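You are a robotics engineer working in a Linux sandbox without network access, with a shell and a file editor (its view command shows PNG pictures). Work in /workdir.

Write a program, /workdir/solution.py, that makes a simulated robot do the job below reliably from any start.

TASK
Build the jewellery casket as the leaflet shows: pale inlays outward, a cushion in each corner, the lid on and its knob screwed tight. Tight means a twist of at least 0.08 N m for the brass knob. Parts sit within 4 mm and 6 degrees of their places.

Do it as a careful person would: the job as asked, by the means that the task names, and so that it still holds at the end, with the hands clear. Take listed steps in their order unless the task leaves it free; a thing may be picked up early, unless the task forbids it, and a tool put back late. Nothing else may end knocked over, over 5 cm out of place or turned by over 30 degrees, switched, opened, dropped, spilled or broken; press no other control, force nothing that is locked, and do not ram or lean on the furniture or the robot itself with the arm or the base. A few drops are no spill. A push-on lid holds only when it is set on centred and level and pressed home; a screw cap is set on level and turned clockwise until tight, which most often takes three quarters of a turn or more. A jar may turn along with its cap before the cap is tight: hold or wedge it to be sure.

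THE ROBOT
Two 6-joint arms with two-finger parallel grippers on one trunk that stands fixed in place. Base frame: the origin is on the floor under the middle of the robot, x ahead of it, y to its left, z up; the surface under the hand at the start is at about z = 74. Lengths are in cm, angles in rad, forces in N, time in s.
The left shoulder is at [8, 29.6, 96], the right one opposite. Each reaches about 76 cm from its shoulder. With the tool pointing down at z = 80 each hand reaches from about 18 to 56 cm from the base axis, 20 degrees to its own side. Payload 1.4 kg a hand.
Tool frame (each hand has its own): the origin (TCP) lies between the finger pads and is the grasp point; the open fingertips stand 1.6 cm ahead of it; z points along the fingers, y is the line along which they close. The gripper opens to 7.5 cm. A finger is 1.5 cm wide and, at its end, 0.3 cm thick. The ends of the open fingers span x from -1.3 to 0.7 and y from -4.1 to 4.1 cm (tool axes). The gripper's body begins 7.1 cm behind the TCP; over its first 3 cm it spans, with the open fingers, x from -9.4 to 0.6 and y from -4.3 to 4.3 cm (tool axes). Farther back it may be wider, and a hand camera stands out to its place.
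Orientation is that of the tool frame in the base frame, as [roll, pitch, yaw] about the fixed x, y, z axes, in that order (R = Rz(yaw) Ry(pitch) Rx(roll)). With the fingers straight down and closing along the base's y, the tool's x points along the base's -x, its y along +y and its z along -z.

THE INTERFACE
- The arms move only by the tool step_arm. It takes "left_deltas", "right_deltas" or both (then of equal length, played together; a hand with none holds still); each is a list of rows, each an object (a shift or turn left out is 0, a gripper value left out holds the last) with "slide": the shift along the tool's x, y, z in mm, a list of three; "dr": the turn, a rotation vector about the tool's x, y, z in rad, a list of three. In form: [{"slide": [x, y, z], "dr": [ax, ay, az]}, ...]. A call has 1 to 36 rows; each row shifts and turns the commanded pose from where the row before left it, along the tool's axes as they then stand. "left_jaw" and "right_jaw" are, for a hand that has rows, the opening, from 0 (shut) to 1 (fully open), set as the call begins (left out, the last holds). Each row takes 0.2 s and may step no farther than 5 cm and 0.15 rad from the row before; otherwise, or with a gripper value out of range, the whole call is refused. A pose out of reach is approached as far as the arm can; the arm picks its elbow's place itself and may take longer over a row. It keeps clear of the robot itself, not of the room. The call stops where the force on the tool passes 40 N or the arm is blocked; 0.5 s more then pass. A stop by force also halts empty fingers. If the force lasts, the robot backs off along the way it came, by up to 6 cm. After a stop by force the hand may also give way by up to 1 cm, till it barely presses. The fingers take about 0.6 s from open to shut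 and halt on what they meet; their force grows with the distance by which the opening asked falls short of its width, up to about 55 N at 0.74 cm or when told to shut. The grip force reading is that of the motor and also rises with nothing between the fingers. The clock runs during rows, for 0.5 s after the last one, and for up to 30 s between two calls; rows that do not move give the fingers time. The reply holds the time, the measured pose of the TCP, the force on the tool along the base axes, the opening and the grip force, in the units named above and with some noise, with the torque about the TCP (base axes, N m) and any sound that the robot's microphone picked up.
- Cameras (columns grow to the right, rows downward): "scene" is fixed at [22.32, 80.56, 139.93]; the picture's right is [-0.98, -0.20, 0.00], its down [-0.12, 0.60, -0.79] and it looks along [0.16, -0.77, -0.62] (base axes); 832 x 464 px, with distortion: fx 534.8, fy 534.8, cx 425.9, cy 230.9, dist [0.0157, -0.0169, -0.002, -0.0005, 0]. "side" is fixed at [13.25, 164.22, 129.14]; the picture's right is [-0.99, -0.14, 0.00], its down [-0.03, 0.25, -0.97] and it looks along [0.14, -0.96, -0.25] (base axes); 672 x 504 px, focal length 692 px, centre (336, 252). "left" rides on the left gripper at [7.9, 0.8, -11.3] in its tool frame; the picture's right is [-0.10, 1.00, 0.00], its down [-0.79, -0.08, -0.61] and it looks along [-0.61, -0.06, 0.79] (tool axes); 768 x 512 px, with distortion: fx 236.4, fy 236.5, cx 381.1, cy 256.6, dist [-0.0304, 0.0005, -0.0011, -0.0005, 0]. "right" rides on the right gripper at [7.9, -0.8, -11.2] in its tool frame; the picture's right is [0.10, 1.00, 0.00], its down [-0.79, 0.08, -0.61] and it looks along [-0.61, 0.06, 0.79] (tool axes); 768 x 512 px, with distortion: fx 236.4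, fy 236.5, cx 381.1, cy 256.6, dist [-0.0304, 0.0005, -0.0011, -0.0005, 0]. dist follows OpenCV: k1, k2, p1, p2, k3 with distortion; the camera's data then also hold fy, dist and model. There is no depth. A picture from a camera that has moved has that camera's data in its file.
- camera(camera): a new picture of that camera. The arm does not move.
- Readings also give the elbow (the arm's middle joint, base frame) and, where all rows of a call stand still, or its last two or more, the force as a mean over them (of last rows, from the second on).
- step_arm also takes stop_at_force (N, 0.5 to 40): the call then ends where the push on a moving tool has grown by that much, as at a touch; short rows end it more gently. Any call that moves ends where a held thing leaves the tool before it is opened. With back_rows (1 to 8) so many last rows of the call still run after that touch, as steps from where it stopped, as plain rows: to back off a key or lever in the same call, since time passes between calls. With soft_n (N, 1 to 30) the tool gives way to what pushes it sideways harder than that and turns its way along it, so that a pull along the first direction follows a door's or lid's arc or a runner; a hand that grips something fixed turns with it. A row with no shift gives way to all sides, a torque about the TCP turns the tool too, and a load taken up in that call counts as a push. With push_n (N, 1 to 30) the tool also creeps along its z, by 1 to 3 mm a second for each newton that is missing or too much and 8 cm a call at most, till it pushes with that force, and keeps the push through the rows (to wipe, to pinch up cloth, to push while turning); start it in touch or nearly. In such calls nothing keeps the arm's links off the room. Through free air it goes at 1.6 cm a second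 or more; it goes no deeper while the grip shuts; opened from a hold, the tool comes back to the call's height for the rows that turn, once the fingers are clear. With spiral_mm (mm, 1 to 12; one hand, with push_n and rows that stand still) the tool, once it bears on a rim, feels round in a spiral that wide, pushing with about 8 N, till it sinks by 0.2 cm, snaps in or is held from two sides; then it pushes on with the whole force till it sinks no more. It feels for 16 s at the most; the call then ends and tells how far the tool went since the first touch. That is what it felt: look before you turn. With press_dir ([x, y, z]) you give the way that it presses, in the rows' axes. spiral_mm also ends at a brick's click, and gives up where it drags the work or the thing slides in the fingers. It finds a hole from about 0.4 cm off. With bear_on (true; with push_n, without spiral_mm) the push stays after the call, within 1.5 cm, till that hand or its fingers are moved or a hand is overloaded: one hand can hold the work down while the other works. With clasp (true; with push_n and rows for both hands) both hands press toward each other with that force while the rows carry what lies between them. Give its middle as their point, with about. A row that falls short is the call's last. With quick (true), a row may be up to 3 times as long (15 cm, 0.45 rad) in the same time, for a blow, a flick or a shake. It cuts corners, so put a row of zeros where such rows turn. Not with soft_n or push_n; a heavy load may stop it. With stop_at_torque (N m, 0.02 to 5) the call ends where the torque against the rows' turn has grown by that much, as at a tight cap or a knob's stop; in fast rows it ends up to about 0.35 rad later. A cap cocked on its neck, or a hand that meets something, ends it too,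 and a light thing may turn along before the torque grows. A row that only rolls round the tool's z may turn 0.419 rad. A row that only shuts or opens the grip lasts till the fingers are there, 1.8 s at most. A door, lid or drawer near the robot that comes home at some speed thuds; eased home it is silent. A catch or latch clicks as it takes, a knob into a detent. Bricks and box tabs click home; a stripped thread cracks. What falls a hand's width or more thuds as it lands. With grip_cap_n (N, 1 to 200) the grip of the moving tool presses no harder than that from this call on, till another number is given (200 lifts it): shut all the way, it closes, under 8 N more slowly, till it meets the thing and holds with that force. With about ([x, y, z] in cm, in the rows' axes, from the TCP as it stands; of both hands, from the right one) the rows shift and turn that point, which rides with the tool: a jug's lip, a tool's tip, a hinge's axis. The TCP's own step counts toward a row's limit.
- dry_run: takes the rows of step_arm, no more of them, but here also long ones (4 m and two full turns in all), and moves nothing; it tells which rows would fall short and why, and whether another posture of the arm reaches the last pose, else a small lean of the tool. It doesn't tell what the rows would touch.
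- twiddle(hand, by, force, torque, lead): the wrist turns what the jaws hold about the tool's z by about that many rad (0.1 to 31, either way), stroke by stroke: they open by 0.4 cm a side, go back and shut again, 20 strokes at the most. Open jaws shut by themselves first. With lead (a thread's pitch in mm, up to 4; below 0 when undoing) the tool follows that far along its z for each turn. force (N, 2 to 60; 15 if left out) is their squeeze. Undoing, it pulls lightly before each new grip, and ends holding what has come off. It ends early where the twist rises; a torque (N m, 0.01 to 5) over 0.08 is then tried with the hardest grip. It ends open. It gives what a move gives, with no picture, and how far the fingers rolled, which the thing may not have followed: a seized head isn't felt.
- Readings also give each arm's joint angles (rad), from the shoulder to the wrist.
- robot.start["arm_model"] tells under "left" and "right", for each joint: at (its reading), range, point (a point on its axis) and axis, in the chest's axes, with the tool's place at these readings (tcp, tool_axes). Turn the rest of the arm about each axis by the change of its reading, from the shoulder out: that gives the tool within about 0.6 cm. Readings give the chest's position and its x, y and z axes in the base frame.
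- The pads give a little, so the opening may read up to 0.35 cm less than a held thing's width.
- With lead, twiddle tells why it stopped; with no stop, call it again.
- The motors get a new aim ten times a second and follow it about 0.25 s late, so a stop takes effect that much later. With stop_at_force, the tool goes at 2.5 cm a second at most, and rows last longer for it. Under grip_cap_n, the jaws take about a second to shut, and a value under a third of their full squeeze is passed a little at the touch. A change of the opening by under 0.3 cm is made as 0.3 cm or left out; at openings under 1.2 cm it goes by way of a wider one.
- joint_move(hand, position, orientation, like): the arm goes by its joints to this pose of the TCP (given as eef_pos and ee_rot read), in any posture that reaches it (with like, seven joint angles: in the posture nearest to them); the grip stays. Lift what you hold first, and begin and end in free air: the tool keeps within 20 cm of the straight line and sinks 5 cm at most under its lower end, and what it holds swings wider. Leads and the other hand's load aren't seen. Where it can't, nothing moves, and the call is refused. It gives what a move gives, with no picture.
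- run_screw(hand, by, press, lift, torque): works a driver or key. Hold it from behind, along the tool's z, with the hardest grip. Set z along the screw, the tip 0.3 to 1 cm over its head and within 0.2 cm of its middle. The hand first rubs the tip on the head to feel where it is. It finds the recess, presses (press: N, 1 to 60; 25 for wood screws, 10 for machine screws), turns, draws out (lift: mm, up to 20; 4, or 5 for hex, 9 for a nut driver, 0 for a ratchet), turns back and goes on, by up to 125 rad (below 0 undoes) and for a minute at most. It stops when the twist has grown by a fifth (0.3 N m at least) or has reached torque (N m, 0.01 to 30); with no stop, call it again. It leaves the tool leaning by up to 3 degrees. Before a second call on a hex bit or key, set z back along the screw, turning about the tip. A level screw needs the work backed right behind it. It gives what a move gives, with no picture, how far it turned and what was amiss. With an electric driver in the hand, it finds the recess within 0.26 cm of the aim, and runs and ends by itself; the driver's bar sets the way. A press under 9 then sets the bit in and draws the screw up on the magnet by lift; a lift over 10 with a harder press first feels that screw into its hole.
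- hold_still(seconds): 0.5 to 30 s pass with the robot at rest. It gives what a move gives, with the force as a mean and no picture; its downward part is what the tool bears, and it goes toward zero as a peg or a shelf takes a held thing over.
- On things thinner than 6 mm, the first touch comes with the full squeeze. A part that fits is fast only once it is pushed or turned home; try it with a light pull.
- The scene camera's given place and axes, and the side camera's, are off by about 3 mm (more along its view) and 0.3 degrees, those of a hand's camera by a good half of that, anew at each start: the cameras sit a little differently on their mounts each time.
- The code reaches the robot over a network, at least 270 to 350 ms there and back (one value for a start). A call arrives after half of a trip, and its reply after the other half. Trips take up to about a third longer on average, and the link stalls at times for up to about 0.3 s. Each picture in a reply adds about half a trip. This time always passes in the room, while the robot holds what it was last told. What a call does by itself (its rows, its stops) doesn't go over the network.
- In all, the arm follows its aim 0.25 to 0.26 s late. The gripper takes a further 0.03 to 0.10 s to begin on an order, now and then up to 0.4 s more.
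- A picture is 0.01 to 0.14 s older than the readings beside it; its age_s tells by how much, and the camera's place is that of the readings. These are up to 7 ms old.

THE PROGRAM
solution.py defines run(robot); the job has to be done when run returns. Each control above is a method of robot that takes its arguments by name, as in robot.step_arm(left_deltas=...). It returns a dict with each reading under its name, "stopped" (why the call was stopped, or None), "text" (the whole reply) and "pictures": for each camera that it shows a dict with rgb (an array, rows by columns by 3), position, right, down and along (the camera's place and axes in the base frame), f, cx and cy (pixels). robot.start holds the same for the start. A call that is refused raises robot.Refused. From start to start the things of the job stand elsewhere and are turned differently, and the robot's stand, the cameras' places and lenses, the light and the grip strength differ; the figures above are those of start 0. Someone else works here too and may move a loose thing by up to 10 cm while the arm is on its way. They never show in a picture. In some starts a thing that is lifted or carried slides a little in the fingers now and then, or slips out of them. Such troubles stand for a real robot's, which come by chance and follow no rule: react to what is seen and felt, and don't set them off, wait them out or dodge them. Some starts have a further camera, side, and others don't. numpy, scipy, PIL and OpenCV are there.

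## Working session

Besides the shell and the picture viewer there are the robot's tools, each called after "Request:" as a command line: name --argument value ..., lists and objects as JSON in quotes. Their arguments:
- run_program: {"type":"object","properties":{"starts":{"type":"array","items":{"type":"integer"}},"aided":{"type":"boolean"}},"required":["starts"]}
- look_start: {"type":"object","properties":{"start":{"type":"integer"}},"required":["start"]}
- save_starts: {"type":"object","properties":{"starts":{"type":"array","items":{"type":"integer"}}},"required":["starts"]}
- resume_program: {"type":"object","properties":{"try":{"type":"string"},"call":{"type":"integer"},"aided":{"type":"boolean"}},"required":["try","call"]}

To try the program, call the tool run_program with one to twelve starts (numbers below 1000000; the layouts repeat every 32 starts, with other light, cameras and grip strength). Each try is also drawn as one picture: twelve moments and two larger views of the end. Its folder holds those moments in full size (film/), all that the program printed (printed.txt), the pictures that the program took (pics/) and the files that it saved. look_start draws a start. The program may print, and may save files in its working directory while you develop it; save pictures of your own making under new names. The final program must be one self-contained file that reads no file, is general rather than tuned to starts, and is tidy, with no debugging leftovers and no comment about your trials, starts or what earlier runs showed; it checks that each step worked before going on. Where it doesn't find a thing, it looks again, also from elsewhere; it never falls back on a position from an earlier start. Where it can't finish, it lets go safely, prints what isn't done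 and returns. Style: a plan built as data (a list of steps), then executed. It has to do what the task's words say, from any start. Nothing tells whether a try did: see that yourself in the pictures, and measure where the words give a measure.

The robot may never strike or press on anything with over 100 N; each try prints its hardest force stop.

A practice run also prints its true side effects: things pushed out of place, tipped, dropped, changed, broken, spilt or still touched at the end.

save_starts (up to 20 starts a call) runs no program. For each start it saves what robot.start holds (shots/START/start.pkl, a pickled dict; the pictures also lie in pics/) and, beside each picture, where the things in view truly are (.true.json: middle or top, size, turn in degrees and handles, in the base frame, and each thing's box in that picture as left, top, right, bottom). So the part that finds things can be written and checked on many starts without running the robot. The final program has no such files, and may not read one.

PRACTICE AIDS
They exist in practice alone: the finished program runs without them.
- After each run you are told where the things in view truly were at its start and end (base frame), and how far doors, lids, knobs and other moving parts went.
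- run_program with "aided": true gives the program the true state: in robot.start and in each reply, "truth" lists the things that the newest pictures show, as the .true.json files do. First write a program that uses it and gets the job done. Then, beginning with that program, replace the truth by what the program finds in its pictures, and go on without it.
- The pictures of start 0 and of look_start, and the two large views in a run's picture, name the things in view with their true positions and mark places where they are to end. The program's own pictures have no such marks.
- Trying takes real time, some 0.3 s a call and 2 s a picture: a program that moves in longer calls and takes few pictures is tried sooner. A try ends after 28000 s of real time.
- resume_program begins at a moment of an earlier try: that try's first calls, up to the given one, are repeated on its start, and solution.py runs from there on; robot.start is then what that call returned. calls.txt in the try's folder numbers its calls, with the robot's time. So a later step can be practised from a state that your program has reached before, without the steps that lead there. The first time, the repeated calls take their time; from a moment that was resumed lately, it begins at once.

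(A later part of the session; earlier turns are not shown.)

```bash
cd /workdir; cat src/arm.py src/room.py src/hand.py
```

```text
from geom import *

# ---------------------------------------------------------------- the arms

# How far each joint's command leads its reading while it turns up, and while it turns down (rad).
LEAD_UP = np.array([0.008, 0.023, 0.0135, 0.0115, 0.0115, 0.014])
LEAD_DOWN = np.array([-0.008, -0.031, -0.018, -0.012, -0.011, -0.014])
STIFFNESS = np.array([8000, 8000, 8000, 1000, 1000, 1000])
BACKLASH = np.array([0.0033, 0.001, 0.001, 0.001, 0.003, 0.0015])
PLAY = BACKLASH * (1, 0, 0, 0, 1, 1)
# The joints that are nudged; a jolt of the command turns each by a share of what it has beyond its bite.
LIGHT = np.array([0, 3, 4, 5])
BITE, JOLT_SHARE = np.array([0.018, 0.018, 0.021, 0.015]), np.array([0.48, 0.42, 0.36, 0.42])


class Chain:
    """Closed-form kinematics of one arm: swing, shoulder, elbow, wrist pitch, wrist lean and roll."""

    def __init__(self, model, chest):
        points, axes = np.array(model['point']) + chest, np.array(model['axis'])
        tool = frame(np.array(model['tcp']) + chest, np.array(model['tool_axes']).T)
        wrist = points[5] + axes[5] * ((points[6] - points[5]) @ axes[5])
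        self.base = np.r_[points[0, :2], points[1, 2]]
        self.offset = np.linalg.norm((points[1] - points[0])[:2])
        self.links = np.linalg.norm(np.diff([points[1], points[3], points[4], wrist], axis=0), axis=1)
        self.wrist = apply(inv(tool), wrist)
        self.q0, self.at = self.inverse(tool), np.delete(model['at'], 2)
        self.sign = np.sign((self.joints(self.q0)[1] * np.delete(axes, 2, 0)).sum(1))
        span = np.delete(model['range'], 2, 0) - self.at[:, None]
        self.limits = np.sort(self.q0[:, None] + self.sign[:, None] * span, 1)

    def joints(self, q):
        """A point on each joint's axis, those axes, and the tool's pose."""
        swing, pitch = rz(q[0]), np.cumsum(q[1:4])
        steps = np.stack([self.links * np.sin(pitch), np.zeros(3), self.links * np.cos(pitch)], 1)
        points = self.base + np.cumsum(np.vstack([self.offset * X, steps]), 0) @ swing.T
        hand = swing @ ry(pitch[2] - np.pi)
        R = hand @ rx(q[4]) @ DOWN @ rz(q[5])
        return (np.vstack([self.base, points, points[3]]), np.array([Z, *[swing[:, 1]] * 3, hand[:, 0], R[:, 2]]),
                frame(points[3] - R @ self.wrist, R))

    def forward(self, q):
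        return self.joints(q)[2]

    def jacobian(self, q, point=(0, 0, 0)):
        points, axes, T = self.joints(q)
        return np.hstack([np.cross(axes, apply(T, point) - points), axes]).T

    def inverse(self, T):
        """Joints for a pose; beyond reach the elbow's angle comes out negative."""
        wrist = apply(T, self.wrist) - self.base
        swing = np.arctan2(wrist[1], wrist[0])
        M = rz(-swing) @ T[:3, :3]
        pitch, lean = np.arctan2(M[0, 2], M[2, 2]) % (2 * np.pi), np.arcsin(np.clip(M[1, 2], -1, 1))
        upper, fore, last = self.links
        out = np.hypot(*wrist[:2]) - self.offset - last * np.sin(pitch)
        up = wrist[2] - last * np.cos(pitch)
        bend = (out * out + up * up - upper ** 2 - fore ** 2) / (2 * upper * fore)
        elbow = np.arccos(max(bend, -1)) if bend <= 1 else -np.sqrt(2 * (bend - 1))
        shoulder = np.arctan2(out, up) - np.arctan2(fore * np.sin(elbow), upper + fore * np.cos(elbow))
        roll = heading((ry(pitch - np.pi) @ rx(lean) @ DOWN).T @ M)
        return np.array([swing, shoulder, elbow, pitch - shoulder - elbow, lean, roll])


class Calibration:
    """Learns from the hand's camera where the tool truly is for given joint readings."""

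    # Joint offsets, tool shift, stand shift, backlash, sag, stand tilt, joint gains.
    SIGMA = np.repeat([0.05, 1.0, 0.7, 0.001, 0.01, 0.005, 0.01], [6, 3, 3, 6, 5, 2, 6])
    WEIGHT = np.repeat([12., 250.], 3)
    TYPICAL = np.array([0, 0.8, 1.3, 1.0, 0, 0])

    def __init__(self, chain):
        self.chain, self.theta = chain, np.zeros(len(self.SIGMA))
        self.sights, self.latest = [], None

    def features(self, q, slack):
        J, T, pitch = self.chain.jacobian(q), self.chain.forward(q), np.sin(np.cumsum(q[1:4]))
        ahead, aside, _ = T[:3, 2] @ rz(q[0])
        sag = J[:, [1, 1, 2, 3, 4]] * (pitch[0], pitch[1], pitch[1], 0.3 * pitch[2] + 0.7 * ahead, aside)
        T = twisted(T, -J @ (slack * PLAY))
        return T, np.hstack([J, np.vstack([T[:3, :3], np.zeros((3, 3))]), np.eye(6)[:, :3], J * slack, sag,
                             np.eye(6)[:, 3:5], J * (q - self.TYPICAL)]) * self.SIGMA

    def tool(self, q, slack):
        T, F = self.features(q, slack)
        error = F @ self.theta
        if self.latest is not None:
            where, rest = self.latest
            distance, angle = apart(where, T)
            error = error + rest * np.exp(-(distance / 12) ** 2 - (angle / 0.5) ** 2)
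        return twisted(T, error)

    def learn(self, q, slack, true):
        T, F = self.features(q, slack)
        error = twist(T, true)
        self.sights = [s for s in self.sights if (np.array(apart(s[0], T)) > (1.0, 0.1)).any()]
        self.sights.append((T, F * self.WEIGHT[:, None], error * self.WEIGHT))
        A, y = np.vstack([s[1] for s in self.sights]), np.concatenate([s[2] for s in self.sights])
        self.theta = np.linalg.solve(A.T @ A + np.eye(A.shape[1]), A.T @ y)
        self.latest = T, error - F @ self.theta


class Arm:
    """One arm: keeps track of its command and moves the tool by its true pose."""

    def __init__(self, robot, side):
        self.robot, self.side = robot, side
        self.chain = Chain(robot.start['arm_model'][side], np.array(robot.start['chest position']))
        self.calibration = Calibration(self.chain)
        self.q, self.slack, self.weight = self.chain.q0, np.zeros(6), 0
        self.take(robot.start)
        self.command, self.aim, self.astray = self.q, self.chain.forward(self.q), False

    def take(self, reply):
        """Reads a reply: the position is steady, the angles are not, so the two are blended."""
        side, self.reply = self.side, reply
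        self.read = frame(reply[side + '_eef_pos'], Rotation.from_euler('xyz', reply[side + '_ee_rot']).as_matrix())
        chain = self.chain
        q = chain.q0 + chain.sign * (np.delete(reply[side + '_joint angles'], 2) - chain.at)
        weight = np.repeat([1 / 0.006, 1 / 0.001], 3)
        A = np.vstack([chain.jacobian(q) * weight[:, None], np.eye(6) / 0.001])
        miss = np.r_[twist(chain.forward(q), self.read) * weight, np.zeros(6)]
        self.turn_to(q + np.linalg.lstsq(A, miss, rcond=None)[0])
        self.gap, self.squeeze = reply[side + '_finger_gap'], reply[side + '_finger_force']
        self.force = np.array(reply[side + '_contact_force'])

    def turn_to(self, q):
        self.q, self.slack = q, np.clip(self.slack + (q - self.q) / BACKLASH, -1, 1)

    @property
    def tool(self):
        return self.calibration.tool(self.q, self.slack)

    def joints_for(self, T, slack=None, rounds=4):
        """The joint readings at which the tool truly is at T."""
        slack, q = self.slack if slack is None else slack, self.chain.inverse(T)
        for _ in range(rounds):
            q = self.chain.inverse(self.chain.forward(q) @ inv(self.calibration.tool(q, slack)) @ T)
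        return q

    def effort(self, q, point, force):
        """How far the command must be ahead for a point of the tool to push with that force."""
        return force @ self.chain.jacobian(q, point)[:3] / STIFFNESS

    def lead(self, q, way):
        """How far the command must be ahead for each joint to turn that way; way 0 is at ease."""
        load = np.ones(6)
        load[1] = np.hypot(*(apply(self.chain.forward(q), self.chain.wrist) - self.chain.base)[:2]) / 45
        friction = load * ((LEAD_UP + LEAD_DOWN) + (LEAD_UP - LEAD_DOWN) * np.clip(way, -1, 1)) / 2
        return friction + self.effort(q, (0, 0, 2.5), self.weight * Z)

    def rows(self, commands, step=4.8, turn=0.145):
        """The rows that take the tool's command through joint commands, and the pose where they leave it.

        The controller rounds each row, so the next one makes up for that.
        """
        rows, last = [], self.aim
        for q in commands:
            for T in between(last, self.chain.forward(q), step, turn):
                x = twist(np.eye(4), inv(last) @ T)
                x = np.r_[x[:3].round(2), x[3:].round(3)] * (np.abs(x).max() > 0.006 or np.abs(x[3:]).max() > 0.0006)
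                rows.append({'slide': (10 * x[:3]).tolist(), 'dr': x[3:].tolist()})
                last = moved(last, x)
        return rows, last

    def permits(self, commands):
        """Whether the controller would play these commands in full."""
        rows, _ = self.rows(commands[::-1 - len(commands) // 36][::-1], 400, 7)
        return 'fall short' not in self.robot.dry_run(**{self.side + '_deltas': rows})['text']

    def send(self, commands, jaw=None, **options):
        """Plays joint commands; tells why they were cut short, if they were."""
        rows, aim = self.rows(commands)
        if jaw is not None:
            options[self.side + '_jaw'] = float(np.clip(jaw / 7.5, 0, 1))
        for i in range(0, len(rows), 36):
            self.take(self.robot.step_arm(**{self.side + '_deltas': rows[i:i + 36]}, **options))
            if self.reply['stopped'] or 'out of reach' in self.reply['text']:
                self.command, self.aim, self.astray = self.q, self.chain.forward(self.q), True
                return self.reply['stopped'] or 'out of reach'
        self.command, self.aim = commands[-1], aim
        return None

    def rebase(self):
        """Makes the command known again; to be done in free air."""
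        q = self.q + self.lead(self.q, 0)
        T = self.chain.forward(q)
        self.take(self.robot.joint_move(hand=self.side, position=T[:3, 3].tolist(),
                                        orientation=Rotation.from_matrix(T[:3, :3]).as_euler('xyz').tolist()))
        self.command, self.aim, self.astray = q, T, False
from find import *
from arm import *

# ---------------------------------------------------------------- room for the hand

SAFE_Z = 83.3
# The gripper's plate, its body, the camera and the camera's bracket, in the tool frame.
HOUSING = np.array([box((-9.4, 0.8), 5, (-10.1, -5.7))[:2], box((-8.4, 0.8), 4, (-20, -10))[:2],
                    box((5.7, 10.1), 3, (-13.5, -9.1))[:2], box((0, 8), 2, (-13, -10.5))[:2]])
# The points of the hand that the controller keeps away from the robot's own body.
GUARDED = np.array([(9.4, 0, -11.3), (7.9, 0, -15), (-8.6, 0, -11), *grid((-9.4, 0), (-5.2, 5.2), (-4.3,)),
                    *grid((0,), (-3.5, 3.5), (1.5,))])


def hand_corners(gap):
    """The outermost points of the hand, in the tool frame."""
    fingers = [grid(s[1:3], side * (gap / 2 + s[3:]), s[:1]) for s in FINGER for side in (-1, 1)]
    return np.vstack(fingers + [grid(*bounds.T) for bounds in HOUSING])


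def outside(excess):
    """Signed distance from a box, given how far points lie beyond it along each axis."""
    return np.linalg.norm(np.maximum(excess, 0), axis=-1) + np.minimum(excess.max(-1), 0)


def hand_distance(P, shut, wide):
    """How far points in the tool frame are from the hand while its gap goes from shut to wide."""
    x, y, z = P[:, 0], np.abs(P[:, 1]), P[:, 2]
    least, most, inner, outer = (np.interp(-z, -FINGER[:, 0], column) for column in FINGER.T[1:])
    excess = np.stack([np.maximum(0.7 * (least - x), x - most), np.maximum(z - FINGER[0, 0], FINGER[-1, 0] - z),
                       np.maximum(shut / 2 + inner - y, y - wide / 2 - outer)], 1)
    housing = np.maximum(HOUSING[:, :1] - P, P - HOUSING[:, 1:])
    return np.minimum(outside(excess), 0.6 * outside(housing).min(0))


def body_distance(T):
    """About how far a hand at T is from being held back by the platform or an arm's foot."""
    x, y, z = apply(T, GUARDED).T
    return min(outside(np.c_[x - 17.1, np.abs(y) - 46, z - 86.2]).min(),
               outside(np.c_[np.hypot(x - 6, np.abs(y) - 30) - 6.7, z - 103]).min())


class World:
    """What is known of the bench and of the things on it."""

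    def __init__(self, S):
        self.S, self.bodies = S, [*kit_as_laid_out(S), Body('platform', PLATFORM, np.eye(4))]
        self.hands, self.scene = [], None

    def loose(self, name):
        return [b for b in self.bodies if b.name == name and b.seat is None]

    def fitted(self, name):
        return [b for b in self.bodies if b.name == name and b.seat is not None]

    def cloud(self, about, without=(), within=17):
        """Points on whatever stands near a place."""
        P = np.vstack([apply(b.T, b.shape.P) for b in self.bodies if b not in without])
        return P[(np.linalg.norm(P[:, :2] - about[:2], axis=1) < within) & (P[:, 2] > TABLE_Z + 0.5)]

    def room(self, T, shut, wide, cloud):
        """The least distance of the hand from things as it comes straight down to T, and from the ground."""
        corners = apply(T, hand_corners(wide))
        cloud = cloud[cloud[:, 2] > corners[:, 2].min() - 1.2]
        P = np.vstack([apply(inv(T), cloud[cloud[:, 2] - lift > corners[:, 2].min() - 1.2] - lift * Z)
                       for lift in (0, 1.2, 2.4, 3.6, 5)])
        return hand_distance(P, shut, wide).min(initial=1.2), (corners[:, 2] - ground(self.S, corners)).min()
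from room import *

# ---------------------------------------------------------------- a hand that sees where it is

CAMERA_PLACE = np.array([7.9, 0.78, -11.22])


class Trouble(Exception):
    """A step went wrong in a way that calls for a new look and another attempt."""


class Unreachable(Trouble):
    """A move was not begun, since the arm could not make it."""


class Hand(Arm):
    """An arm with its camera and what it holds (held, at grip in the tool frame)."""

    def __init__(self, robot, side, world):
        super().__init__(robot, side)
        self.world, self.held, self.grip = world, None, None
        self.sense, told = 1 if side == 'left' else -1, View(robot.start['pictures'][side]).told
        self.mount = frame(CAMERA_PLACE * (1, self.sense, 1), self.chain.forward(self.q)[:3, :3].T @ told[:3, :3])
        self.misreadings, self.bite, self.stickiness = [], BITE.copy(), 0.004
        world.hands.append(self)
        self.catch_up(told)

    def reaches(self, q, margin=0.04):
        limits = self.chain.limits
        return q[2] > 0.2 + 2 * margin and (q > limits[:, 0] + margin).all() and (q < limits[:, 1] - margin).all()

    def lowest(self, T):
        """Height of the lowest point of the hand and what it holds."""
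        P = hand_corners(self.gap)
        if self.held:
            P = np.vstack([P, apply(self.grip, grid(*self.held.shape.bounds.T))])
        return apply(T, P)[:, 2].min()

    def raised(self, T, height=SAFE_Z):
        """T lifted till all is above that height, and leant as far as it takes to stay within reach."""
        for _ in range(40):
            T = shifted(T, max(0, height - self.lowest(T)) * Z)
            q = self.joints_for(T)
            if q[2] > 0.33 and q[3] < self.chain.limits[3, 1] - 0.06:
                break
            T = twisted(T, np.r_[0, 0, 0, -0.02 * rz(q[0])[:, 1]])
        return T

    def commands(self, poses):
        """Joint commands that take the tool through true poses, leading every joint by its friction.

        Also gives the joints at the end, and the way that each turned last.
        """
        q, slack, way, commands = self.q, self.slack, np.zeros(6), []
        last = ([self.tool] + poses)[-2]
        if (np.array(apart(last, poses[-1])) > (0.5, 0.03)).any():
            poses = poses[:-1] + [twisted(last, twist(last, poses[-1]) * f) for f in (0.7, 0.92, 1)]
        for T in poses:
            new = self.joints_for(T, np.clip(slack + (self.joints_for(T, slack) - q) / BACKLASH, -1, 1))
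            if not self.reaches(new, 0.01):
                raise Unreachable(f'the {self.side} arm cannot reach that far')
            slack, way = np.clip(slack + (new - q) / BACKLASH, -1, 1), np.clip(way + (new - q) / 0.002, -1, 1)
            q = new
            commands.append(q + self.lead(q, way))
        if not self.permits(commands):
            raise Unreachable(f'the {self.side} arm would not be let there')
        return commands, q, way

    def follow(self, poses, free=True, **options):
        """Takes the tool through true poses; where it is free it must arrive, and is left at ease."""
        commands, q, way = self.commands(poses)
        self.play(commands + free * [commands[-1], q + self.lead(q, 0.5 * way)], **options)
        note('follow', self.side, len(poses), 'q err', ((self.q - q) * 1e3).round(), q=q, got=self.q, way=way, F=self.force)  # dev
        if free and (np.array(apart(self.chain.forward(self.q), self.chain.forward(q))) > (1.8, 0.06)).any():
            self.astray = True
            raise Trouble(f'the {self.side} arm did not arrive')

    def play(self, commands, **options):
        stopped = self.send(commands, **options)
        if stopped:
            raise Trouble(f'the {self.side} arm was stopped: {stopped}')

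    def go(self, goal, step=1.5, **options):
        """Moves the tool along a straight line."""
        self.follow(between(self.tool, goal, step), **options)

    def route(self, goal, height=SAFE_Z):
        """Poses up, across above everything on the table, and down to the goal."""
        here = self.tool
        A, B = self.raised(here, height), self.raised(goal, height)
        a, b = self.joints_for(A), self.joints_for(B)
        n = int(max(apart(A, B)[0] / 3, np.abs(b - a).max() / 0.11)) + 2
        across = [self.raised(self.calibration.tool(a + (b - a) * f, self.slack), height)
                  for f in np.interp(np.arange(1, n), (0, 1, n - 1, n), (0, 0.4 / n, 1 - 0.4 / n, 1))]
        for k, T in enumerate(across):
            while body_distance(across[k]) < min(2.5, max(body_distance(A), body_distance(B))):
                across[k] = self.raised(shifted(across[k], 0.3 * X), height)
        up = between(here, A, 1.2) if A[2, 3] > here[2, 3] else []
        down = between(B, goal, 1.2) if B[2, 3] > goal[2, 3] + 0.1 else []
        return [self.raised(T, 0) for T in up + across + [B] + down]

    def travel(self, goal, height=SAFE_Z, **options):
        self.follow(self.route(goal, height), **options)

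    def rise(self, height=SAFE_Z):
        """Lifts the hand straight up, clear of everything."""
        poses = [self.raised(T, 0) for T in between(self.tool, self.raised(self.tool, height), 0.8)]
        self.follow(poses, free=False)
        if self.astray:
            self.rebase()

    def catch_up(self, told):
        """Takes in a slip of the joints since the last reading, which the camera's told place shows."""
        T = told @ inv(self.mount)
        self.misreadings.append(T[:3, 3] - self.chain.forward(self.q)[:3, 3])
        usual = np.median(self.misreadings, 0)
        if len(self.misreadings) > 3 and np.linalg.norm(self.misreadings[-1] - usual) > 0.09:
            note('slipped', self.side, 10 * (self.misreadings[-1] - usual))  # dev
            self.turn_to(self.chain.inverse(shifted(T, -usual)))

    def look(self, learn=True):
        """Takes a picture and finds from the bench in it where the tool truly is."""
        world = self.world
        view = View(self.robot.camera(camera=self.side)['pictures'][self.side])
        self.catch_up(view.told)
        guess = self.tool
        view.T = guess @ self.mount
        view.mask_out([apply(guess, P) for P in gripper_solids(self.gap)], 9)
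        if self.held:
            self.held.T = guess @ self.grip
        firm = [b for b in world.bodies if b.firm]
        sights = len(self.calibration.sights)
        for rough in (False, True) if sights > 1 else (True,):
            view.T = guess @ self.mount
            if rough:
                aim_roughly(view, world.bodies)
            sigma = [1, 1, 1, 0.1, 0.1, 0.1] if rough or sights < 4 else [0.4, 0.4, 0.4, 0.02, 0.02, 0.02]
            share, count = align(view, [view], world.bodies, firm, sigma, (24, 12, 6, 3, 2) if rough else (10, 5, 3, 2))
            view.sure = share > 0.5 and count > 60
            if view.sure:
                break
        if not view.sure:
            view.T = guess @ self.mount
        view.tool = view.T @ inv(self.mount)
        if self.held:
            self.held.T = view.tool @ self.grip
        if view.sure and learn:
            self.calibration.learn(self.q, self.slack, view.tool)
        note('look', self.side, round(share, 2), count, twist(guess, view.tool) * MM, view=view)  # dev
        return view

    def solids(self):
        """The corners of the convex pieces of the whole arm."""
        points, ball = self.chain.joints(self.q)[0], 4.2 * unit(grid(*[(-1, 0, 1)] * 3))
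        links = [np.vstack([a + ball, b + ball]) for a, b in zip(points[1:4], points[2:5])]
        return links + [apply(self.tool, P) for P in gripper_solids(self.gap) + [grid(*bounds.T) for bounds in HOUSING[1:]]]

    def overview(self):
        """A picture from the fixed camera, with both arms masked."""
        world = self.world
        view = View(self.robot.camera(camera='scene')['pictures']['scene'])
        view.T = view.told if world.scene is None else world.scene
        view.mask_out([P for hand in world.hands for P in hand.solids()], 3)
        if world.scene is None:
            firm = [b for b in world.bodies if b.firm]
            align(view, [view], world.bodies, firm, [1, 1, 1, 0.01, 0.01, 0.01], (10, 6, 3, 2))
            world.scene = view.T
        note('scene', view=view)  # dev
        return view

    def nudge(self, goal, rider=np.eye(4), within=0.03, length=0., landing=True):
        """Brings a frame that rides with the tool over the goal, by jolts of the joints that rub least.

        For a landing it aims so that the shoulder's swing will set the frame down on the goal.
        """
        weight = np.array([100, 100, 0, 10, 10, max(40, 100 * length)])
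        log = []  # dev
        for k in range(16):
            J, miss = self.chain.jacobian(self.q, rider[:3, 3]), twist(self.tool @ rider, goal)
            if landing and miss[2] > -0.25:
                self.swing(0.65 + miss[2], rider)
                log.append('^')  # dev
                continue
            slope = landing * J[:2, 1] / J[2, 1]
            miss[:2], J[:2] = miss[:2] - slope * miss[2], J[:2] - slope[:, None] * J[2]
            off = np.hypot(*miss[:2]) + 0.7 * max(length, 0.4) * abs(miss[5])
            log.append(round(off * 10, 1))  # dev
            if off < within * (1 + k / 12):
                break
            if off > 2.5:
                raise Trouble(f'the {self.side} hand does not come where it is sent')
            A = np.vstack([J[:, LIGHT] * weight[:, None], np.diag([1500, 100, 100, 100])])
            turn = np.linalg.lstsq(A, np.r_[miss * weight, np.zeros(4)], rcond=None)[0]
            way = np.sign(turn) * (np.abs(turn) * np.linalg.norm(A[:6], axis=0) > 40 * within)
            turn = np.abs(turn) + (1 - way * self.slack[LIGHT]) * PLAY[LIGHT]
            before, ease, jolt = self.q, self.command.copy(), np.zeros(6)
            ease[LIGHT] = (self.q + self.lead(self.q, 0))[LIGHT]
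            jolt[LIGHT] = way * (self.bite + np.minimum(turn / JOLT_SHARE, turn + 0.016))
            self.play([ease + jolt, ease + jolt * np.minimum(1, np.bincount(LIGHT, 0.7 * turn) / (np.abs(jolt) + 1e-9))])
            short = (turn - way * (self.q - before)[LIGHT]) * np.abs(way) * (turn < 0.012)
            self.bite = (self.bite + np.clip(0.5 * short, -0.002, 0.002)).clip(BITE - 0.008, BITE + 0.012)
            NOTES.append((STATE['calls'], ('jolt',), dict(side=self.side, q=before, way=way, turn=turn, jolt=jolt, got=self.q - before)))  # dev
        note('nudged', *log, 'hover', -10 * miss[2])  # dev

    def swing(self, rise, rider):
        """Swings the shoulder alone, so far as takes the rider up by that much; after a rise it is left at ease."""
        turn, before = rise / self.chain.jacobian(self.q, rider[:3, 3])[2, 1], self.q[1]
        commands = np.tile(self.command, (8, 1))
        commands[:, 1] = before + self.lead(self.q, np.sign(turn))[1] + np.minimum(np.arange(8) / 4, 1) * turn
        commands[:, 1] -= self.stickiness * (rise > 0)
        commands[-1, 1] = before + turn + self.lead(self.q, 0)[1]
        self.play(commands[:8 if rise > 0 else 6])
        if rise > 0:
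            self.stickiness = np.clip(self.stickiness + 0.4 * (self.q[1] - before - turn), -0.004, 0.02)

    def relax(self):
        """Takes all push off the joints."""
        self.play([self.q + self.lead(self.q, 0)])

    def set_jaw(self, opening, force=200):
        """Opens or shuts the fingers and waits till they are there."""
        self.play([self.command] * (7 if force < 200 else 4), jaw=opening, grip_cap_n=force)
        if self.gap > opening + 0.15 and self.squeeze < 0.6 * min(force, 40) or self.gap < opening - 0.3:
            self.play([self.command] * 6)
        note('jaw', opening, force, '->', self.gap, self.squeeze)  # dev

    def hold(self, body, grip):
        self.held, self.grip, self.weight = body, grip, 0.006 * body.shape.volume
        body.firm = False

    def let_go(self, opening):
        """Opens the fingers, with the arm at ease."""
        self.held.T = self.tool @ self.grip
        self.held, self.weight = None, 0
        self.relax()
        self.set_jaw(opening)
```

```bash
cd /workdir; cat src/plan.py src/job.py
```

```text
from dataclasses import dataclass
from scipy.optimize import linear_sum_assignment
from hand import *

# ---------------------------------------------------------------- the kinds of parts


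@dataclass
class Kind:
    """How one kind of part is held and where it goes."""
    shape: Shape
    seats: list       # its places in the bench frame
    turns: int        # in how many ways, turned about z, it sits alike
    pinches: list     # tool poses in its own frame
    width: float      # between the fingers
    opening: float    # of the fingers as they come and go
    gates: list       # height above the seat at which it enters, the parts that take it there, and where
    force: float = 200
    thin: bool = False


def pinches(places, yaws, pitches, pad=(0, 0, 1.0)):
    """Tool poses that bring a point of the pads to those places, leant about the closing line."""
    return [frame(place, downward(yaw * DEG, pitch * DEG)) @ frame(-np.array(pad))
            for place in places for yaw in yaws for pitch in pitches]


def board(shape, seats, turns, offsets, depth, host, *more_gates):
    """A panel or divider: pinched by its faces near the top and let down into grooves at both ends."""
    thick, long, tall = shape.bounds[1]
    return Kind(shape, [frame((x, y, FLOOR_Z), rz(yaw * DEG)) for x, y, yaw in seats], turns,
                pinches([(0, y, tall - depth) for y in offsets], (-90, 90), range(-30, 41, 10)), 2 * thick,
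                2 * thick + 1.6, [(PANEL_TALL, host, [(0, -long), (0, long)]), *more_gates], thin=True)


PAD = frame(1.0 * Z)
SQUARE, ROUND = range(0, 360, 90), range(0, 360, 30)
KINDS = {
    'post': Kind(POST, [frame((a * HOLE_X, b * HOLE_Y, FLOOR_Z - TENON_TALL), rz(k * np.pi / 2))
                        for k, (a, b) in enumerate(CORNERS)], 1,
                 pinches([(POST_TALL - 2.2) * Z], SQUARE, range(-30, 41, 5))
                 + pinches([(POST_TALL - 1.6) * Z], SQUARE, [*range(-135, -40, 10), *range(45, 136, 10)], (0, 0, 1.45)),
                 2 * POST_HALF, 3.3, [(TENON_TALL, None, [])]),
    'long panel': board(LONG_PANEL, [(HOLE_X, 0, 180), (-HOLE_X, 0, 0)], 1, (-4, 0, 4), 1.3, 'post'),
    'short panel': board(SHORT_PANEL, [(0, -HOLE_Y, 90), (0, HOLE_Y, -90)], 1, (-2, 0, 2), 1.3, 'post'),
    'long divider': board(LONG_DIVIDER, [(0, 0, 0)], 2, (-4.4, 0, 4.4), 0.9, 'short panel'),
    'cross divider': board(CROSS_DIVIDER, [(0, -SLOT_Y, 90), (0, SLOT_Y, 90)], 2, (-2.6, -1.5, 1.5, 2.6), 0.8,
                           'long panel', (DIVIDER_TALL, 'long divider', [(0, 0)])),
    'cushion': Kind(CUSHION, [frame((a * 2.65, b * 5.17, FLOOR_Z)) for a, b in CORNERS], 4,
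                    pinches([(CUSHION_TALL - 0.6) * Z], SQUARE, range(-30, 41, 10), (0, 0, 1.35)),
                    4.3, 6.2, [(2.9, None, [])], force=8),
    'lid': Kind(LID, [frame((RIM_Z - LID_PLUG) * Z)], 2,
                [H for pitch in range(0, 41, 5) for H in
                 pinches([(LID_TOP + 0.1 + 0.004 * pitch) * Z], ROUND, [pitch], (min(0.025 * pitch, 0.5), 0, 1.6))],
                0.44, 2.0, [(LID_PLUG, 'post', [(a * HOLE_X, b * HOLE_Y) for a, b in CORNERS])]),
    'knob': Kind(KNOB, [frame((RIM_Z - LID_PLUG + LID_TOP) * Z)], 12,
                 pinches([1.85 * Z], ROUND, range(0, 41, 10), (0, 0, 1.1)),
                 2.4, 3.8, [(STUD_TOP - LID_TOP, 'lid', [(0, 0)])], force=20),
}

# ---------------------------------------------------------------- choosing hand, pinch and place


@dataclass
class Move:
    """A hand takes a body by a pinch to a target: a seat if final, else a spot to take it anew from."""
    hand: Hand
    body: Body
    grasp: int
    target: np.ndarray
    final: bool

    @property
    def pinch(self):
        return KINDS[self.body.name].pinches[self.grasp]


def strain(hand, T):
    """How near to its limits the arm is with the tool at T; infinite beyond them."""
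    q = hand.joints_for(T, np.zeros(6), 2)
    spare = np.minimum(q - hand.chain.limits[:, 0], hand.chain.limits[:, 1] - q)
    spare[2] = q[2] - 0.33
    if spare.min() < 0.07:
        return np.inf
    return ((0.12 / spare) ** 2).sum() + max(0, 2.5 - body_distance(hand.chain.forward(q))) ** 2 / 2


def leant(hand, T, pivot, angle):
    """A board at T, leant toward the arm about the line along it through a point of its own."""
    away = np.sign(T[:2, 0] @ (T[:2, 3] - hand.chain.base[:2]))
    return T @ frame(pivot, ry(-away * angle)) @ frame(-pivot)


def stance(hand, kind, T, pinch, heights, pivot):
    """The least lean at which the hand has the part so high above T, and the strain at it."""
    for lean in np.arange(0, 29 if kind.thin else 1, 2) * DEG:
        tool = leant(hand, T, pivot, lean) @ pinch
        if hand.chain.inverse(tool)[2] > -0.4:
            total = strain(hand, shifted(tool, max(heights) * Z))
            if total < (2.2 if kind.thin else 12):
                return lean, total + strain(hand, shifted(tool, min(heights) * Z))
    return 0, np.inf


def ratings(hands, body, T, final=False):
    """For each hand and pinch, how awkward it is to hold the body at T."""
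    world, kind = hands[0].world, KINDS[body.name]
    others, own = world.cloud(T[:3, 3], [body]), apply(T, body.shape.P)
    heights = (kind.gates[0][0] * (body.name == 'cushion'), kind.gates[0][0] + 0.8) if final else (0, 1.5)
    costs = np.full((len(hands), len(kind.pinches)), np.inf)
    for j, pinch in enumerate(kind.pinches):
        tool = shifted(T @ pinch, (heights[0] + 0.7 * (heights[0] > 0)) * Z)
        if tool[2, 2] > -0.45:
            continue
        for i, hand in enumerate(hands):
            lean, cost = stance(hand, kind, T, pinch, heights, np.zeros(3) if final else pinch[:3, 3])
            if final and body.name == 'knob':
                cost += strain(hand, T @ frame(R=rz(-45 * DEG)) @ pinch)
            costs[i, j] = cost + lean / DEG * (0.8 if final else 0.3)
        if np.isfinite(costs[:, j]).any():
            room, above = world.room(tool, kind.width, kind.opening - 0.7 * final, others)
            room = min(room, world.room(tool, kind.opening, kind.opening, own)[0] + 0.2 * (body.name != 'cushion'))
            aside = np.abs((pinch @ PAD)[1, 3]) * kind.thin
            looking_away = ramp(tool[:2, 0] @ (world.S[:2, 3] - tool[:2, 3]), 0, 20)
            costs[:, j] += (6 * (1 + tool[2, 2]) + 0.15 * aside + 1.5 * looking_away + (0.5 / room) ** 2
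                            if room > 0.15 and above > 0.1 else np.inf)
    return costs


def free_spots(world, body, rests, count=3):
    """Poses on bare felt, apart from each other, where a part can be set down in one of the given ways."""
    cell, cloud = 0.5, apply(inv(world.S), world.cloud(world.S[:3, 3], [body], 60))
    xs, ys = np.arange(MAT_X[0], MAT_X[1], cell), np.arange(-MAT_Y, MAT_Y, cell)
    free = np.pad(np.ones((len(xs) - 2, len(ys) - 2), np.uint8), 1)
    for x, y, z in cloud[cloud[:, 2] > MAT_Z + 0.3]:
        cv2.circle(free, (round((y - ys[0]) / cell), round((x - xs[0]) / cell)), round(0.25 * (z - MAT_Z) / cell), 0, -1)
    for b in (b for b in world.bodies if b is not body and b.name in ('lid', 'bench')):
        half = (7.2, 9.6) if b.name == 'bench' else b.shape.bounds[1, :2]
        corners = apply(inv(world.S) @ b.T, np.c_[np.array(CORNERS) * half, np.zeros(4)])
        cv2.fillConvexPoly(free, np.round((corners[:, 1::-1] - (ys[0], xs[0])) / cell).astype(np.int32), 0)
    clear = np.pad(cell * cv2.distanceTransform(free, cv2.DIST_L2, 5), 40)
    P, poses = apply(world.S, grid(xs, ys, (MAT_Z,))).reshape(len(xs), len(ys), 3), []
    for rest in rests:
        cells = np.unique(np.round(apply(rest, body.shape.P)[:, :2] / cell).astype(int) + 40, axis=0)
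        room = np.min([clear[i:i + len(xs), j:j + len(ys)] for i, j in cells], 0)
        worth = np.where(room > 1.1, np.minimum(room, 3.5), -99) - 0.06 * np.hypot(P[..., 0] - 38, P[..., 1])
        for _ in range(count):
            if worth.max() > -50:
                spot = P[np.unravel_index(worth.argmax(), worth.shape)]
                poses.append(frame(spot, world.S[:3, :3]) @ rest)
                worth[np.linalg.norm(P - spot, axis=2) < 9] = -99
    return poses


def standing_spots(world, body):
    turn = 360 // min(KINDS[body.name].turns, 4)
    return free_spots(world, body, [frame(R=rz(yaw * DEG)) for yaw in range(0, turn, 45)])


def detour(hands, body, picking, placing):
    """The first leg of the best way to a seat by way of one or two new holds, or None."""
    world, stages = hands[0].world, [standing_spots(hands[0].world, body)]
    if body.name == 'post' and not upright(body.T):
        stages.append(free_spots(world, body, [frame(POST_HALF * Z, rz(yaw * DEG) @ ry(np.pi / 2) @ rz(roll * DEG)) @ frame(-3.5 * Z)
                                               for yaw in range(0, 360, 45) for roll in SQUARE], 1))
    goals = [(costs, 0) for costs in placing]
    for poses in filter(len, stages):
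        stops = [ratings(hands, body, T) for T in poses]
        goals = [(costs, min((costs + goal).min() + rest for goal, rest in goals)) for costs in stops]
        totals = np.array([picking + costs + rest for costs, rest in goals])
        if np.isfinite(totals).any():
            k, i, j = np.unravel_index(totals.argmin(), totals.shape)
            return Move(hands[i], body, j, poses[k], False)
    return None


def free_seats(world, name):
    """The seats of that kind that are still empty, the farthest first."""
    seats = [world.S @ seat for seat in KINDS[name].seats]
    return sorted((T for T in seats if all(apart(T, b.seat)[0] > 1 for b in world.fitted(name))), key=lambda T: -T[0, 3])


def choose(hands, name):
    """The next move for a part of that name, or None if none of those known can be brought nearer its seat."""
    world, kind = hands[0].world, KINDS[name]
    bodies = world.loose(name)
    if not bodies:
        return None
    seats = [[T @ frame(R=rz(2 * np.pi * k / kind.turns)) for k in range(kind.turns)] for T in free_seats(world, name)]
    picking = np.array([ratings(hands, body, body.T) for body in bodies])
    for costs, body in zip(picking, bodies):
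        for hand, j in body.barred:
            costs[hands.index(hand), j] = np.inf
    placing = np.array([[ratings(hands, bodies[0], T, True) for T in turned_ways] for turned_ways in seats])
    totals = placing[:, None] + picking[None, :, None]
    best = totals.min((2, 3, 4))
    stuck = np.isinf(picking).all((1, 2))
    for s, b in zip(*linear_sum_assignment(np.minimum(best, 25) + 25 * stuck)):
        note('choose', name, s, b, best)  # dev
        if best[s, b] < 25:
            k, i, j = np.unravel_index(totals[s, b].argmin(), totals[s, b].shape)
            return Move(hands[i], bodies[b], j, seats[s][k], True)
        move = None if stuck[b] else detour(hands, bodies[b], picking[b], placing[s])
        if move:
            return move
    return None
from work import *

# ---------------------------------------------------------------- the job

# The leaflet's steps in their order: which part, and how many of it.
PLAN = [('post', 4), ('long panel', 2), ('short panel', 2), ('long divider', 1), ('cross divider', 2),
        ('cushion', 4), ('lid', 1), ('knob', 1)]
# Where each hand looks over its side of the bench from: x, y from the base, z, yaw and pitch.
LOOKOUTS = ((-14, 22, 98, 0, 0), (-9, 24, 93, -75, 0), (-14, 4, 94, 15, 10), (-6, 2, 92, -60, 5))


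class Job:
    def __init__(self, robot):
        self.robot, self.world, self.hands, self.busy = robot, None, [], []

    def begin(self):
        """Finds the bench and everything on it."""
        S = find_bench(View(self.robot.start['pictures']['scene']))
        self.world = World(S)
        self.hands = [Hand(self.robot, side, self.world) for side in ('left', 'right')]
        self.busy = list(self.hands)
        views = self.survey()
        self.world.bodies.append(find_leaflet(S, views, self.world.bodies))
        self.search(views)

    def use(self, hand):
        """Gets every other hand out of the way."""
        for other in self.busy:
            if other is not hand:
                other.travel(frame((27, other.sense * 47, 100), downward(other.sense * 0.3)), 88)
        self.busy = [hand] if hand else []

    def survey(self):
        """Pictures of the whole bench, from the fixed camera and from both hands."""
        world = self.world
        self.use(None)
        views = [self.hands[0].overview()]
        for hand in self.hands[::-1]:
            self.use(hand)
            for x, y, z, yaw, pitch in LOOKOUTS:
                place = (np.clip(world.S[0, 3] + x, 30, 44), world.S[1, 3] + hand.sense * y, z)
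                hand.travel(hand.raised(frame(place, downward(hand.sense * yaw * DEG, pitch * DEG))), 88)
                views.append(hand.look())
        return [view for view in views if view.sure]

    def search(self, views):
        """Looks in the views for the strewn parts whose places are not known."""
        world = self.world
        for name, count in STREWN.items():
            missing = count - sum(b.name == name for b in world.bodies)
            if missing:
                world.bodies += find_loose(world.S, views, world.bodies, name, KINDS[name].shape, missing)

    def advance(self, name):
        """Brings one part of that name into its seat, or nearer to it."""
        checkpoint(self, name)  # dev
        move = choose(self.hands, name)
        if not move:
            self.search(self.survey())
            raise Trouble(f'no {name} is found that a hand can bring to its place')
        note('move', move.hand.side, move.body.middle(), move.target[:3, 3], move.final, 'tool', Rotation.from_matrix((move.target @ move.pinch)[:3, :3] @ DOWN).as_euler('xyz') / DEG)  # dev
        self.use(move.hand)
        try:
            pick(move.hand, move.body, move.pinch)
            place(move)
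        except Unreachable:
            move.body.barred.append((move.hand, move.grasp))
            raise

    def recover(self):
        """Gets the hands clear after a trouble, and empty."""
        for hand in self.busy:
            hand.rise()
            if hand.held:
                put_down(hand)


def run(robot):
    robot = Spy(robot)  # dev
    job = Job(robot)
    try:
        if not restore(job, robot):
            job.begin()
        for name, count in PLAN:
            troubles = 0
            while len(job.world.fitted(name)) < count:
                try:
                    job.advance(name)
                except Trouble as trouble:
                    note('TROUBLE', trouble)  # dev
                    troubles += 1
                    if troubles > 5:
                        raise
                    job.recover()
    except Exception:
        import traceback; note('CRASH', traceback.format_exc().replace('\n', ' | ')[-700:])  # dev
    finally:
        robot.save()
```

```bash
cd /workdir; cat src/work.py
```

```text
from plan import *

# ---------------------------------------------------------------- taking and placing parts

CLEARANCE = 0.055


class Search:
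    """Where a seat may truly be against where it is seen: across, along and turned, in its own frame."""

    def __init__(self, half):
        self.half = half
        spread = np.array([0.04, 0.04, min(0.025 / half[1], 0.015)])
        self.guesses = np.random.default_rng(0).standard_t(3, (1500, 3)) * spread
        self.weight = np.ones(len(self.guesses))

    def chance(self, tried, blur):
        """For each attempt and each guess, how likely the part is to go in."""
        off = np.abs(tried[:, None] - self.guesses)
        excess = off[..., :2] + off[..., 2:] * self.half[::-1] - CLEARANCE
        return (0.5 - 0.5 * np.tanh(excess / blur)).prod(-1)

    def best(self):
        options = self.guesses[:300] * (1, 1, 0.7)
        return options[(self.chance(options, 0.04) @ self.weight).argmax()]

    def blocked(self, tried):
        self.weight *= 1 - 0.85 * self.chance(tried[None], 0.025)[0]


def fit_in_place(body, views, bodies, sigma, prior=None):
    """Fits a part that should be at rest close to a known pose; gives how well the views bear it out."""
    align(body, views, bodies, [body], sigma, (6, 3, 2), prior)
    return merit(body, views, bodies)


def inspect(hand, body):
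    """Looks at a part from close by, and puts its pose right."""
    world, before = hand.world, body.T
    view = hand.look()
    if body.name in STREWN:
        refine(body, [view], world.bodies, span=0.45 if view.sure else 1.35)
    else:
        body.merit = fit_in_place(body, [view], world.bodies, [0.1, 0.1, 0.01, 0.002, 0.03 * (body.name != 'lid'), 0.02] + np.full(6, 1e-3))
    note('inspect', body.name, body.merit, body.margin, agreement(body, [view], world.bodies)[1], twist(before, body.T) * MM, body=body)  # dev
    if body.merit < 0.02:
        body.T = before
    distance, angle = apart(before, body.T)
    if distance > 1.5 or angle > 0.3 and body.name != 'knob':
        raise Trouble(f'the {body.name} lies otherwise than it seemed')
    return body.merit >= 0.02


def fit_held(hand, sigma):
    """Looks how the held part lies in the hand; sigma is along and about the tool's axes at the pads."""
    check_grip(hand)
    body, bodies, views = hand.held, hand.world.bodies, [hand.look(), hand.overview()]
    if body.name == 'knob':
        return views
    tool, pad = views[0].tool, inv(hand.grip) @ PAD
    R = pad[:3, :3]
    root = np.block([[R, np.cross(pad[:3, 3], R.T).T], [np.zeros((3, 3)), R]])
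    worth, near = fit_in_place(body, views, bodies, root * sigma), body.T
    rounded = body.shape.skin is not None
    starts = [tool @ PAD @ frame(R=ry(a * DEG)) @ inv(PAD) @ inv(tool) @ near for a in ((0,) if rounded else range(-24, 25, 4))]
    slides = grid(np.arange(-0.9, 1, 0.15), (0,), np.arange(-1.5, 1.6, 0.15)) @ tool[:3, :3].T
    slides = slides[np.hypot(*slides.T[:2]) < 0.2] if rounded else slides
    wide = best_fit(body, views, bodies, starts, slides, root * [0.15, 0.05, 0.15, 0.01, 0.04 - 0.03 * rounded, 0.01])
    note('held', worth, wide, twist(hand.grip @ pad, inv(tool) @ near @ pad) * MM, 'wide', twist(inv(tool) @ near @ pad, inv(tool) @ body.T @ pad) * MM)  # dev
    if wide < max(worth + 0.08, 0.16):
        body.T = near
    else: note('EVENT', 'slid', worth, wide, twist(inv(tool) @ near @ pad, inv(tool) @ body.T @ pad) * MM)  # dev
    note('heldpose', body=body)  # dev
    hand.grip = inv(tool) @ body.T
    return views


def pick(hand, body, pinch):
    """Takes a part and lifts it clear."""
    kind = KINDS[body.name]

    def goal():
        lean, cost = stance(hand, kind, body.T, pinch, (0, 1.5), pinch[:3, 3])
        if np.isinf(cost):
            raise Trouble(f'the {body.name} is out of reach that way')
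        return leant(hand, body.T, (pinch @ PAD)[:3, 3], lean) @ pinch

    hand.commands(hand.route(goal()))
    hand.travel(hand.raised(goal()), jaw=kind.opening)
    seen = inspect(hand, body)
    top = apply(body.T, body.shape.P)[:, 2].max()
    hand.go(hand.raised(goal(), top + 0.5), step=1.2)
    if not (inspect(hand, body) or seen):
        hand.world.bodies.remove(body)
        raise Trouble(f'the {body.name} is not where it was seen')
    T = goal()
    hand.go(shifted(T, 0.2 * (body.name == 'lid') * Z), step=0.8)
    hand.nudge(T, within=0.1, landing=False)
    if body.name == 'lid':
        hand.swing(T[2, 3] - hand.tool[2, 3] - 0.35, np.eye(4))
        hand.relax()
    hand.look()
    pad = inv(hand.tool) @ body.T @ pinch @ PAD
    hand.set_jaw(0, kind.force)
    if not kind.width - 0.45 - 0.5 * (body.name == 'cushion') < hand.gap < kind.width + 0.6:
        hand.set_jaw(kind.opening)
        raise Trouble(f'the fingers did not close on the {body.name}')
    squared = frame(pad[:3, 3] * (1, 0, 1), ry(np.arctan2(pad[0, 2], pad[2, 2])))
    hand.hold(body, squared @ inv(pinch @ PAD))
    hand.go(shifted(hand.tool, 1.5 * Z), step=0.5, free=False)
    hand.rise()
    fit_held(hand, [0.1, 0.15, 0.08, 0.01, 0.01, 0.015])


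def aim(hand, seat, level, views):
    """The seat as the parts that take the held one at that level truly stand."""
    world, gates = hand.world, KINDS[hand.held.name].gates
    _, name, points = ([gates[0]] + [gate for gate in gates if gate[0] > level - 0.4])[-1]
    if not name:
        return seat
    points, shifts = apply(seat, np.c_[points, np.full(len(points), gates[0][0])]), []
    for point in points:
        host = min(world.fitted(name), key=lambda b: np.linalg.norm(b.middle() - point))
        if views[0].sure:
            fit_in_place(host, views, world.bodies, [0.03, 0.03, 0.005, 0.003, 0.003, 0.1 / host.shape.bounds[1, 1] / 4], host.T)
        shifts.append(apply(host.T @ inv(host.seat), point) - point)
    arms, shifts = (points - points.mean(0)) * (1, 1, 0), np.array(shifts) * (1, 1, 0)
    turn = np.cross(arms, shifts)[:, 2].sum() / ((arms ** 2).sum() + 1e-6)
    note('aim', name, shifts[:, :2].ravel() * 10, turn / DEG)  # dev
    return twisted(seat, np.r_[shifts.mean(0), 0, 0, turn])


def height(hand, seat):
    """How far the highest end of the held part's lower edge is above the seat."""
    ends = hand.held.shape.bounds[1, 1] * np.array([-Y, Y])
    return apply(hand.tool @ hand.grip, ends)[:, 2].max() - seat[2, 3]


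def check_grip(hand):
    """Makes sure that the fingers still have what they took."""
    body = hand.held
    if hand.gap < KINDS[body.name].width - 0.45 - 0.5 * (body.name == 'cushion'):
        hand.held, hand.weight = None, 0
        hand.world.bodies.remove(body)
        raise Trouble(f'the {body.name} has slipped from the fingers')


def sink(hand, seat, rider):
    """Lowers the held part into its seat for as long as it follows; gives the height at which it stays."""
    for _ in range(8):
        level = max(height(hand, seat) - 1.4, -0.45)
        hand.go(shifted(seat, level * Z) @ inv(rider), step=0.3, free=False)
        note('sink', level, height(hand, seat), hand.force)  # dev
        if level < -0.4 or height(hand, seat) > level + 0.6:
            break
    hand.look(learn=False)
    return hand.held.T[2, 3] - seat[2, 3]


def hover(hand, seat, level, slant):
    """Brings the held part just over a level above its seat; gives the seat as it is seen from there."""
    for _ in range(2):
        J = hand.chain.jacobian(hand.q, hand.grip[:3, 3])
        hand.go(shifted(seat, level * Z + 0.6 * J[:3, 1] / J[2, 1]) @ inv(hand.grip @ slant), step=0.4)
        target = aim(hand, seat, level, fit_held(hand, [0.06, 0.06, 0.05, 0.006, 0.01, 0.008]))
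        if apart(hand.held.T @ slant, shifted(target, level * Z))[0] < 1.5:
            break
    return target


def insert(hand, seat):
    """Feels the held part into its seat: sets it down where the seat most likely is, till it goes in."""
    body, kind = hand.held, KINDS[hand.held.name]
    level, half = kind.gates[0][0], body.shape.bounds[1, :2] if body.name != 'post' else np.full(2, 0.43)
    lean, _ = stance(hand, kind, seat, inv(hand.grip), (0, level + 0.8), np.zeros(3))
    slant = inv(leant(hand, seat, np.zeros(3), lean)) @ seat
    hand.travel(shifted(seat, (level + 1.6) * Z) @ inv(hand.grip @ slant))
    fit_held(hand, [0.06, 0.06, 0.05, 0.006, 0.01, 0.008])
    search, drift, target, misfits = Search(half), np.zeros(3), None, 0
    note('insert', body.name, 'lean', lean / DEG, 'q', hand.q)  # dev
    for attempt in range(40):
        if target is None or attempt % 6 == 0:
            target = hover(hand, seat, level, slant)
        entry, rider, wish = shifted(target, level * Z), hand.grip @ slant, search.best()
        x, y, yaw = wish - drift
        hand.nudge(entry @ frame((x, y, 0), rz(yaw)), rider, 0.03 + 0.002 * half[1], half[1])
        hand.swing(-height(hand, entry) - 0.7, rider)
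        check_grip(hand)
        read = twist(np.eye(4), inv(entry) @ hand.tool @ rider)  # dev
        view = hand.look(learn=False)
        landed = twist(np.eye(4), inv(entry) @ view.tool @ rider)
        note('landed', 'wish', wish * (10, 10, 57), 'seen', landed * MM, 'read', read[:3] * 10, body=body)  # dev
        left = sink(hand, target, rider) if landed[2] < -0.25 else level + landed[2]
        if landed[2] < -0.25: note('sunk', attempt, left * 10, twist(np.eye(4), inv(target) @ body.T) * MM, body=body)  # dev
        if left < 0.15 or lean > 0 and left < level - 0.45:
            return left
        if abs(left - level) > 0.35:
            hand.go(shifted(hand.tool, max(level + 0.8 - left, 0.6) * Z), step=0.3, free=False)
            target, misfits = None, misfits + 1
            if misfits > 4:
                break
        search.blocked(landed[[0, 1, 5]])
        drift += (landed[[0, 1, 5]] - wish).clip(-0.15, 0.15) / min(attempt + 2, 4)
    raise Trouble(f'the {body.name} does not go in')


def lower(hand, T):
    """Brings the held part down to a pose that needs no feeling for."""
    hand.travel(shifted(T, 1.5 * Z) @ inv(hand.grip))
    fit_held(hand, [0.06, 0.06, 0.05, 0.006, 0.01, 0.008])
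    hand.go(shifted(T, 0.5 * Z) @ inv(hand.grip), step=0.4)
    hand.nudge(T, hand.grip, 0.07)
    hand.swing(-height(hand, T) - 0.1, hand.grip)


def screw(hand, seat):
    """Sets the held knob on its stud and turns it clockwise, stroke by stroke, till the fingers slip round it."""
    kind, grip = KINDS['knob'], hand.grip
    level = kind.gates[0][0]
    hand.travel(shifted(seat, (level + 1.6) * Z) @ inv(grip))
    hand.look()
    target = hover(hand, seat, level, np.eye(4))
    hand.nudge(shifted(target, level * Z), grip)
    hand.swing(-height(hand, target) - 0.1, grip)
    hand.look(learn=False)
    note('landed', twist(target, hand.held.T) * MM, body=hand.held)  # dev

    def turned_by(angle, lift):
        return target @ frame(lift * Z, rz(angle * DEG)) @ inv(grip)

    free = [a for a in range(-60, 61, 15) if all(strain(hand, turned_by(b, 0.3)) < 4 for b in np.linspace(0, a, 5))]
    end, now = min(free, default=-15), 0
    start = end + 30 * max(1, (max(free, default=0) - end) // 30)
    tight = 0
    for stroke in range(24):
        hand.set_jaw(0, 10 + 5 * tight)
        check_grip(hand)
        log = [hand.gap]  # dev
        for angle in range(now - 15, end - 1, -15):
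            hand.follow([turned_by(a, 0.1) for a in range(angle + 12, angle - 1, -3)], free=False)
            log += [hand.gap, round((hand.command - hand.q)[5] * 1e3), hand.reply[hand.side + '_torque'][2], '|']  # dev
            if (hand.command - hand.q)[5] > 0.032:
                tight += 1
                break
        view = hand.look(learn=False)
        note('stroke', stroke, *log, twist(turned_by(angle, 0), view.tool) * MM, body=hand.held)  # dev
        if tight > 3:
            return
        hand.relax()
        hand.set_jaw(3.3)
        now = angle + 30 * max(1, (start - angle) // 30)
        hand.follow([turned_by(a, 0.25) for a in np.linspace(angle, now, 12)[1:]])
        hand.look()
    raise Trouble('the knob does not get tight')


def settle(hand, body, target):
    """Looks where a part that was let go at a target has come to rest; tells whether it is there."""
    world, views = hand.world, [hand.look(), hand.overview()]
    body.T = target
    worth, near = fit_in_place(body, views, world.bodies, [0.15, 0.15, 0.02, 0.005, 0.005, 0.05]), body.T
    shifts = grid(*[np.arange(-0.3, 0.31, 0.15)] * 2, np.arange(0.3, KINDS[body.name].gates[0][0] + 0.4, 0.15))
    high = best_fit(body, views, world.bodies, [target], shifts, [0.15, 0.15, 0.15, 0.03, 0.03, 0.05])
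    note('left', body.name, worth, agreement(body, views, world.bodies)[1], twist(target, near) * MM, 'high', high, twist(target, body.T) * MM)  # dev
    if high < worth + 0.06 or body.T[2, 3] < target[2, 3] + 0.25:
        body.T = near
    note('leftpose', body=body)  # dev
    return body.T is near


def place(move):
    """Puts the held part at its target, lets go, and checks that it stays there."""
    hand, body, target = move.hand, move.body, move.target
    kind, left = KINDS[body.name], 0
    if not move.final:
        lower(hand, shifted(target, -0.1 * Z))
    elif body.name == 'cushion':
        tool = target @ inv(hand.grip)
        lower(hand, shifted(target, (RIM_Z - 0.1 - apply(tool, hand_corners(hand.gap))[:, 2].min()) * Z))
    elif body.name == 'knob':
        screw(hand, target)
    else:
        left = insert(hand, target)
    if left > 0.15:
        # The board leans in the mouth of its grooves: pushed upright between loose fingers, it slides down.
        across, sine = target[:3, 0], abs(body.T[:3, 2] @ target[:3, 0])
        way = across * ((target[:3, 3] - apply(hand.tool, PAD[:3, 3])) @ across)
        hand.let_go(kind.width + 0.45 + 1.7 * sine)
        hand.go(shifted(hand.tool, way + 0.3 * unit(way)), step=0.15)
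        hand.set_jaw(kind.opening)
    else:
        hand.let_go(kind.opening - 0.7 * move.final)
    hand.rise(SAFE_Z + 0.5)
    if not settle(hand, body, target):
        raise Trouble(f'the {body.name} has not gone all the way down')
    if move.final:
        body.seat = target


def put_down(hand):
    """Stands the held part on bare felt, wherever the hand does so most easily."""
    body, world = hand.held, hand.world
    check_grip(hand)

    def awkwardness(T):
        tool = T @ inv(hand.grip)
        room, above = world.room(tool, hand.gap, KINDS[body.name].opening, world.cloud(T[:3, 3], [body]))
        return strain(hand, tool) + strain(hand, shifted(tool, 2 * Z)) + 30 * (room < 0.15 or above < 0.1)

    spots = free_spots(world, body, [frame(R=rz(yaw * DEG)) for yaw in range(0, 360, 45)])
    if not spots:
        raise Trouble(f'there is no room to set the {body.name} down')
    place(Move(hand, body, 0, min(spots, key=awkwardness), False))
```

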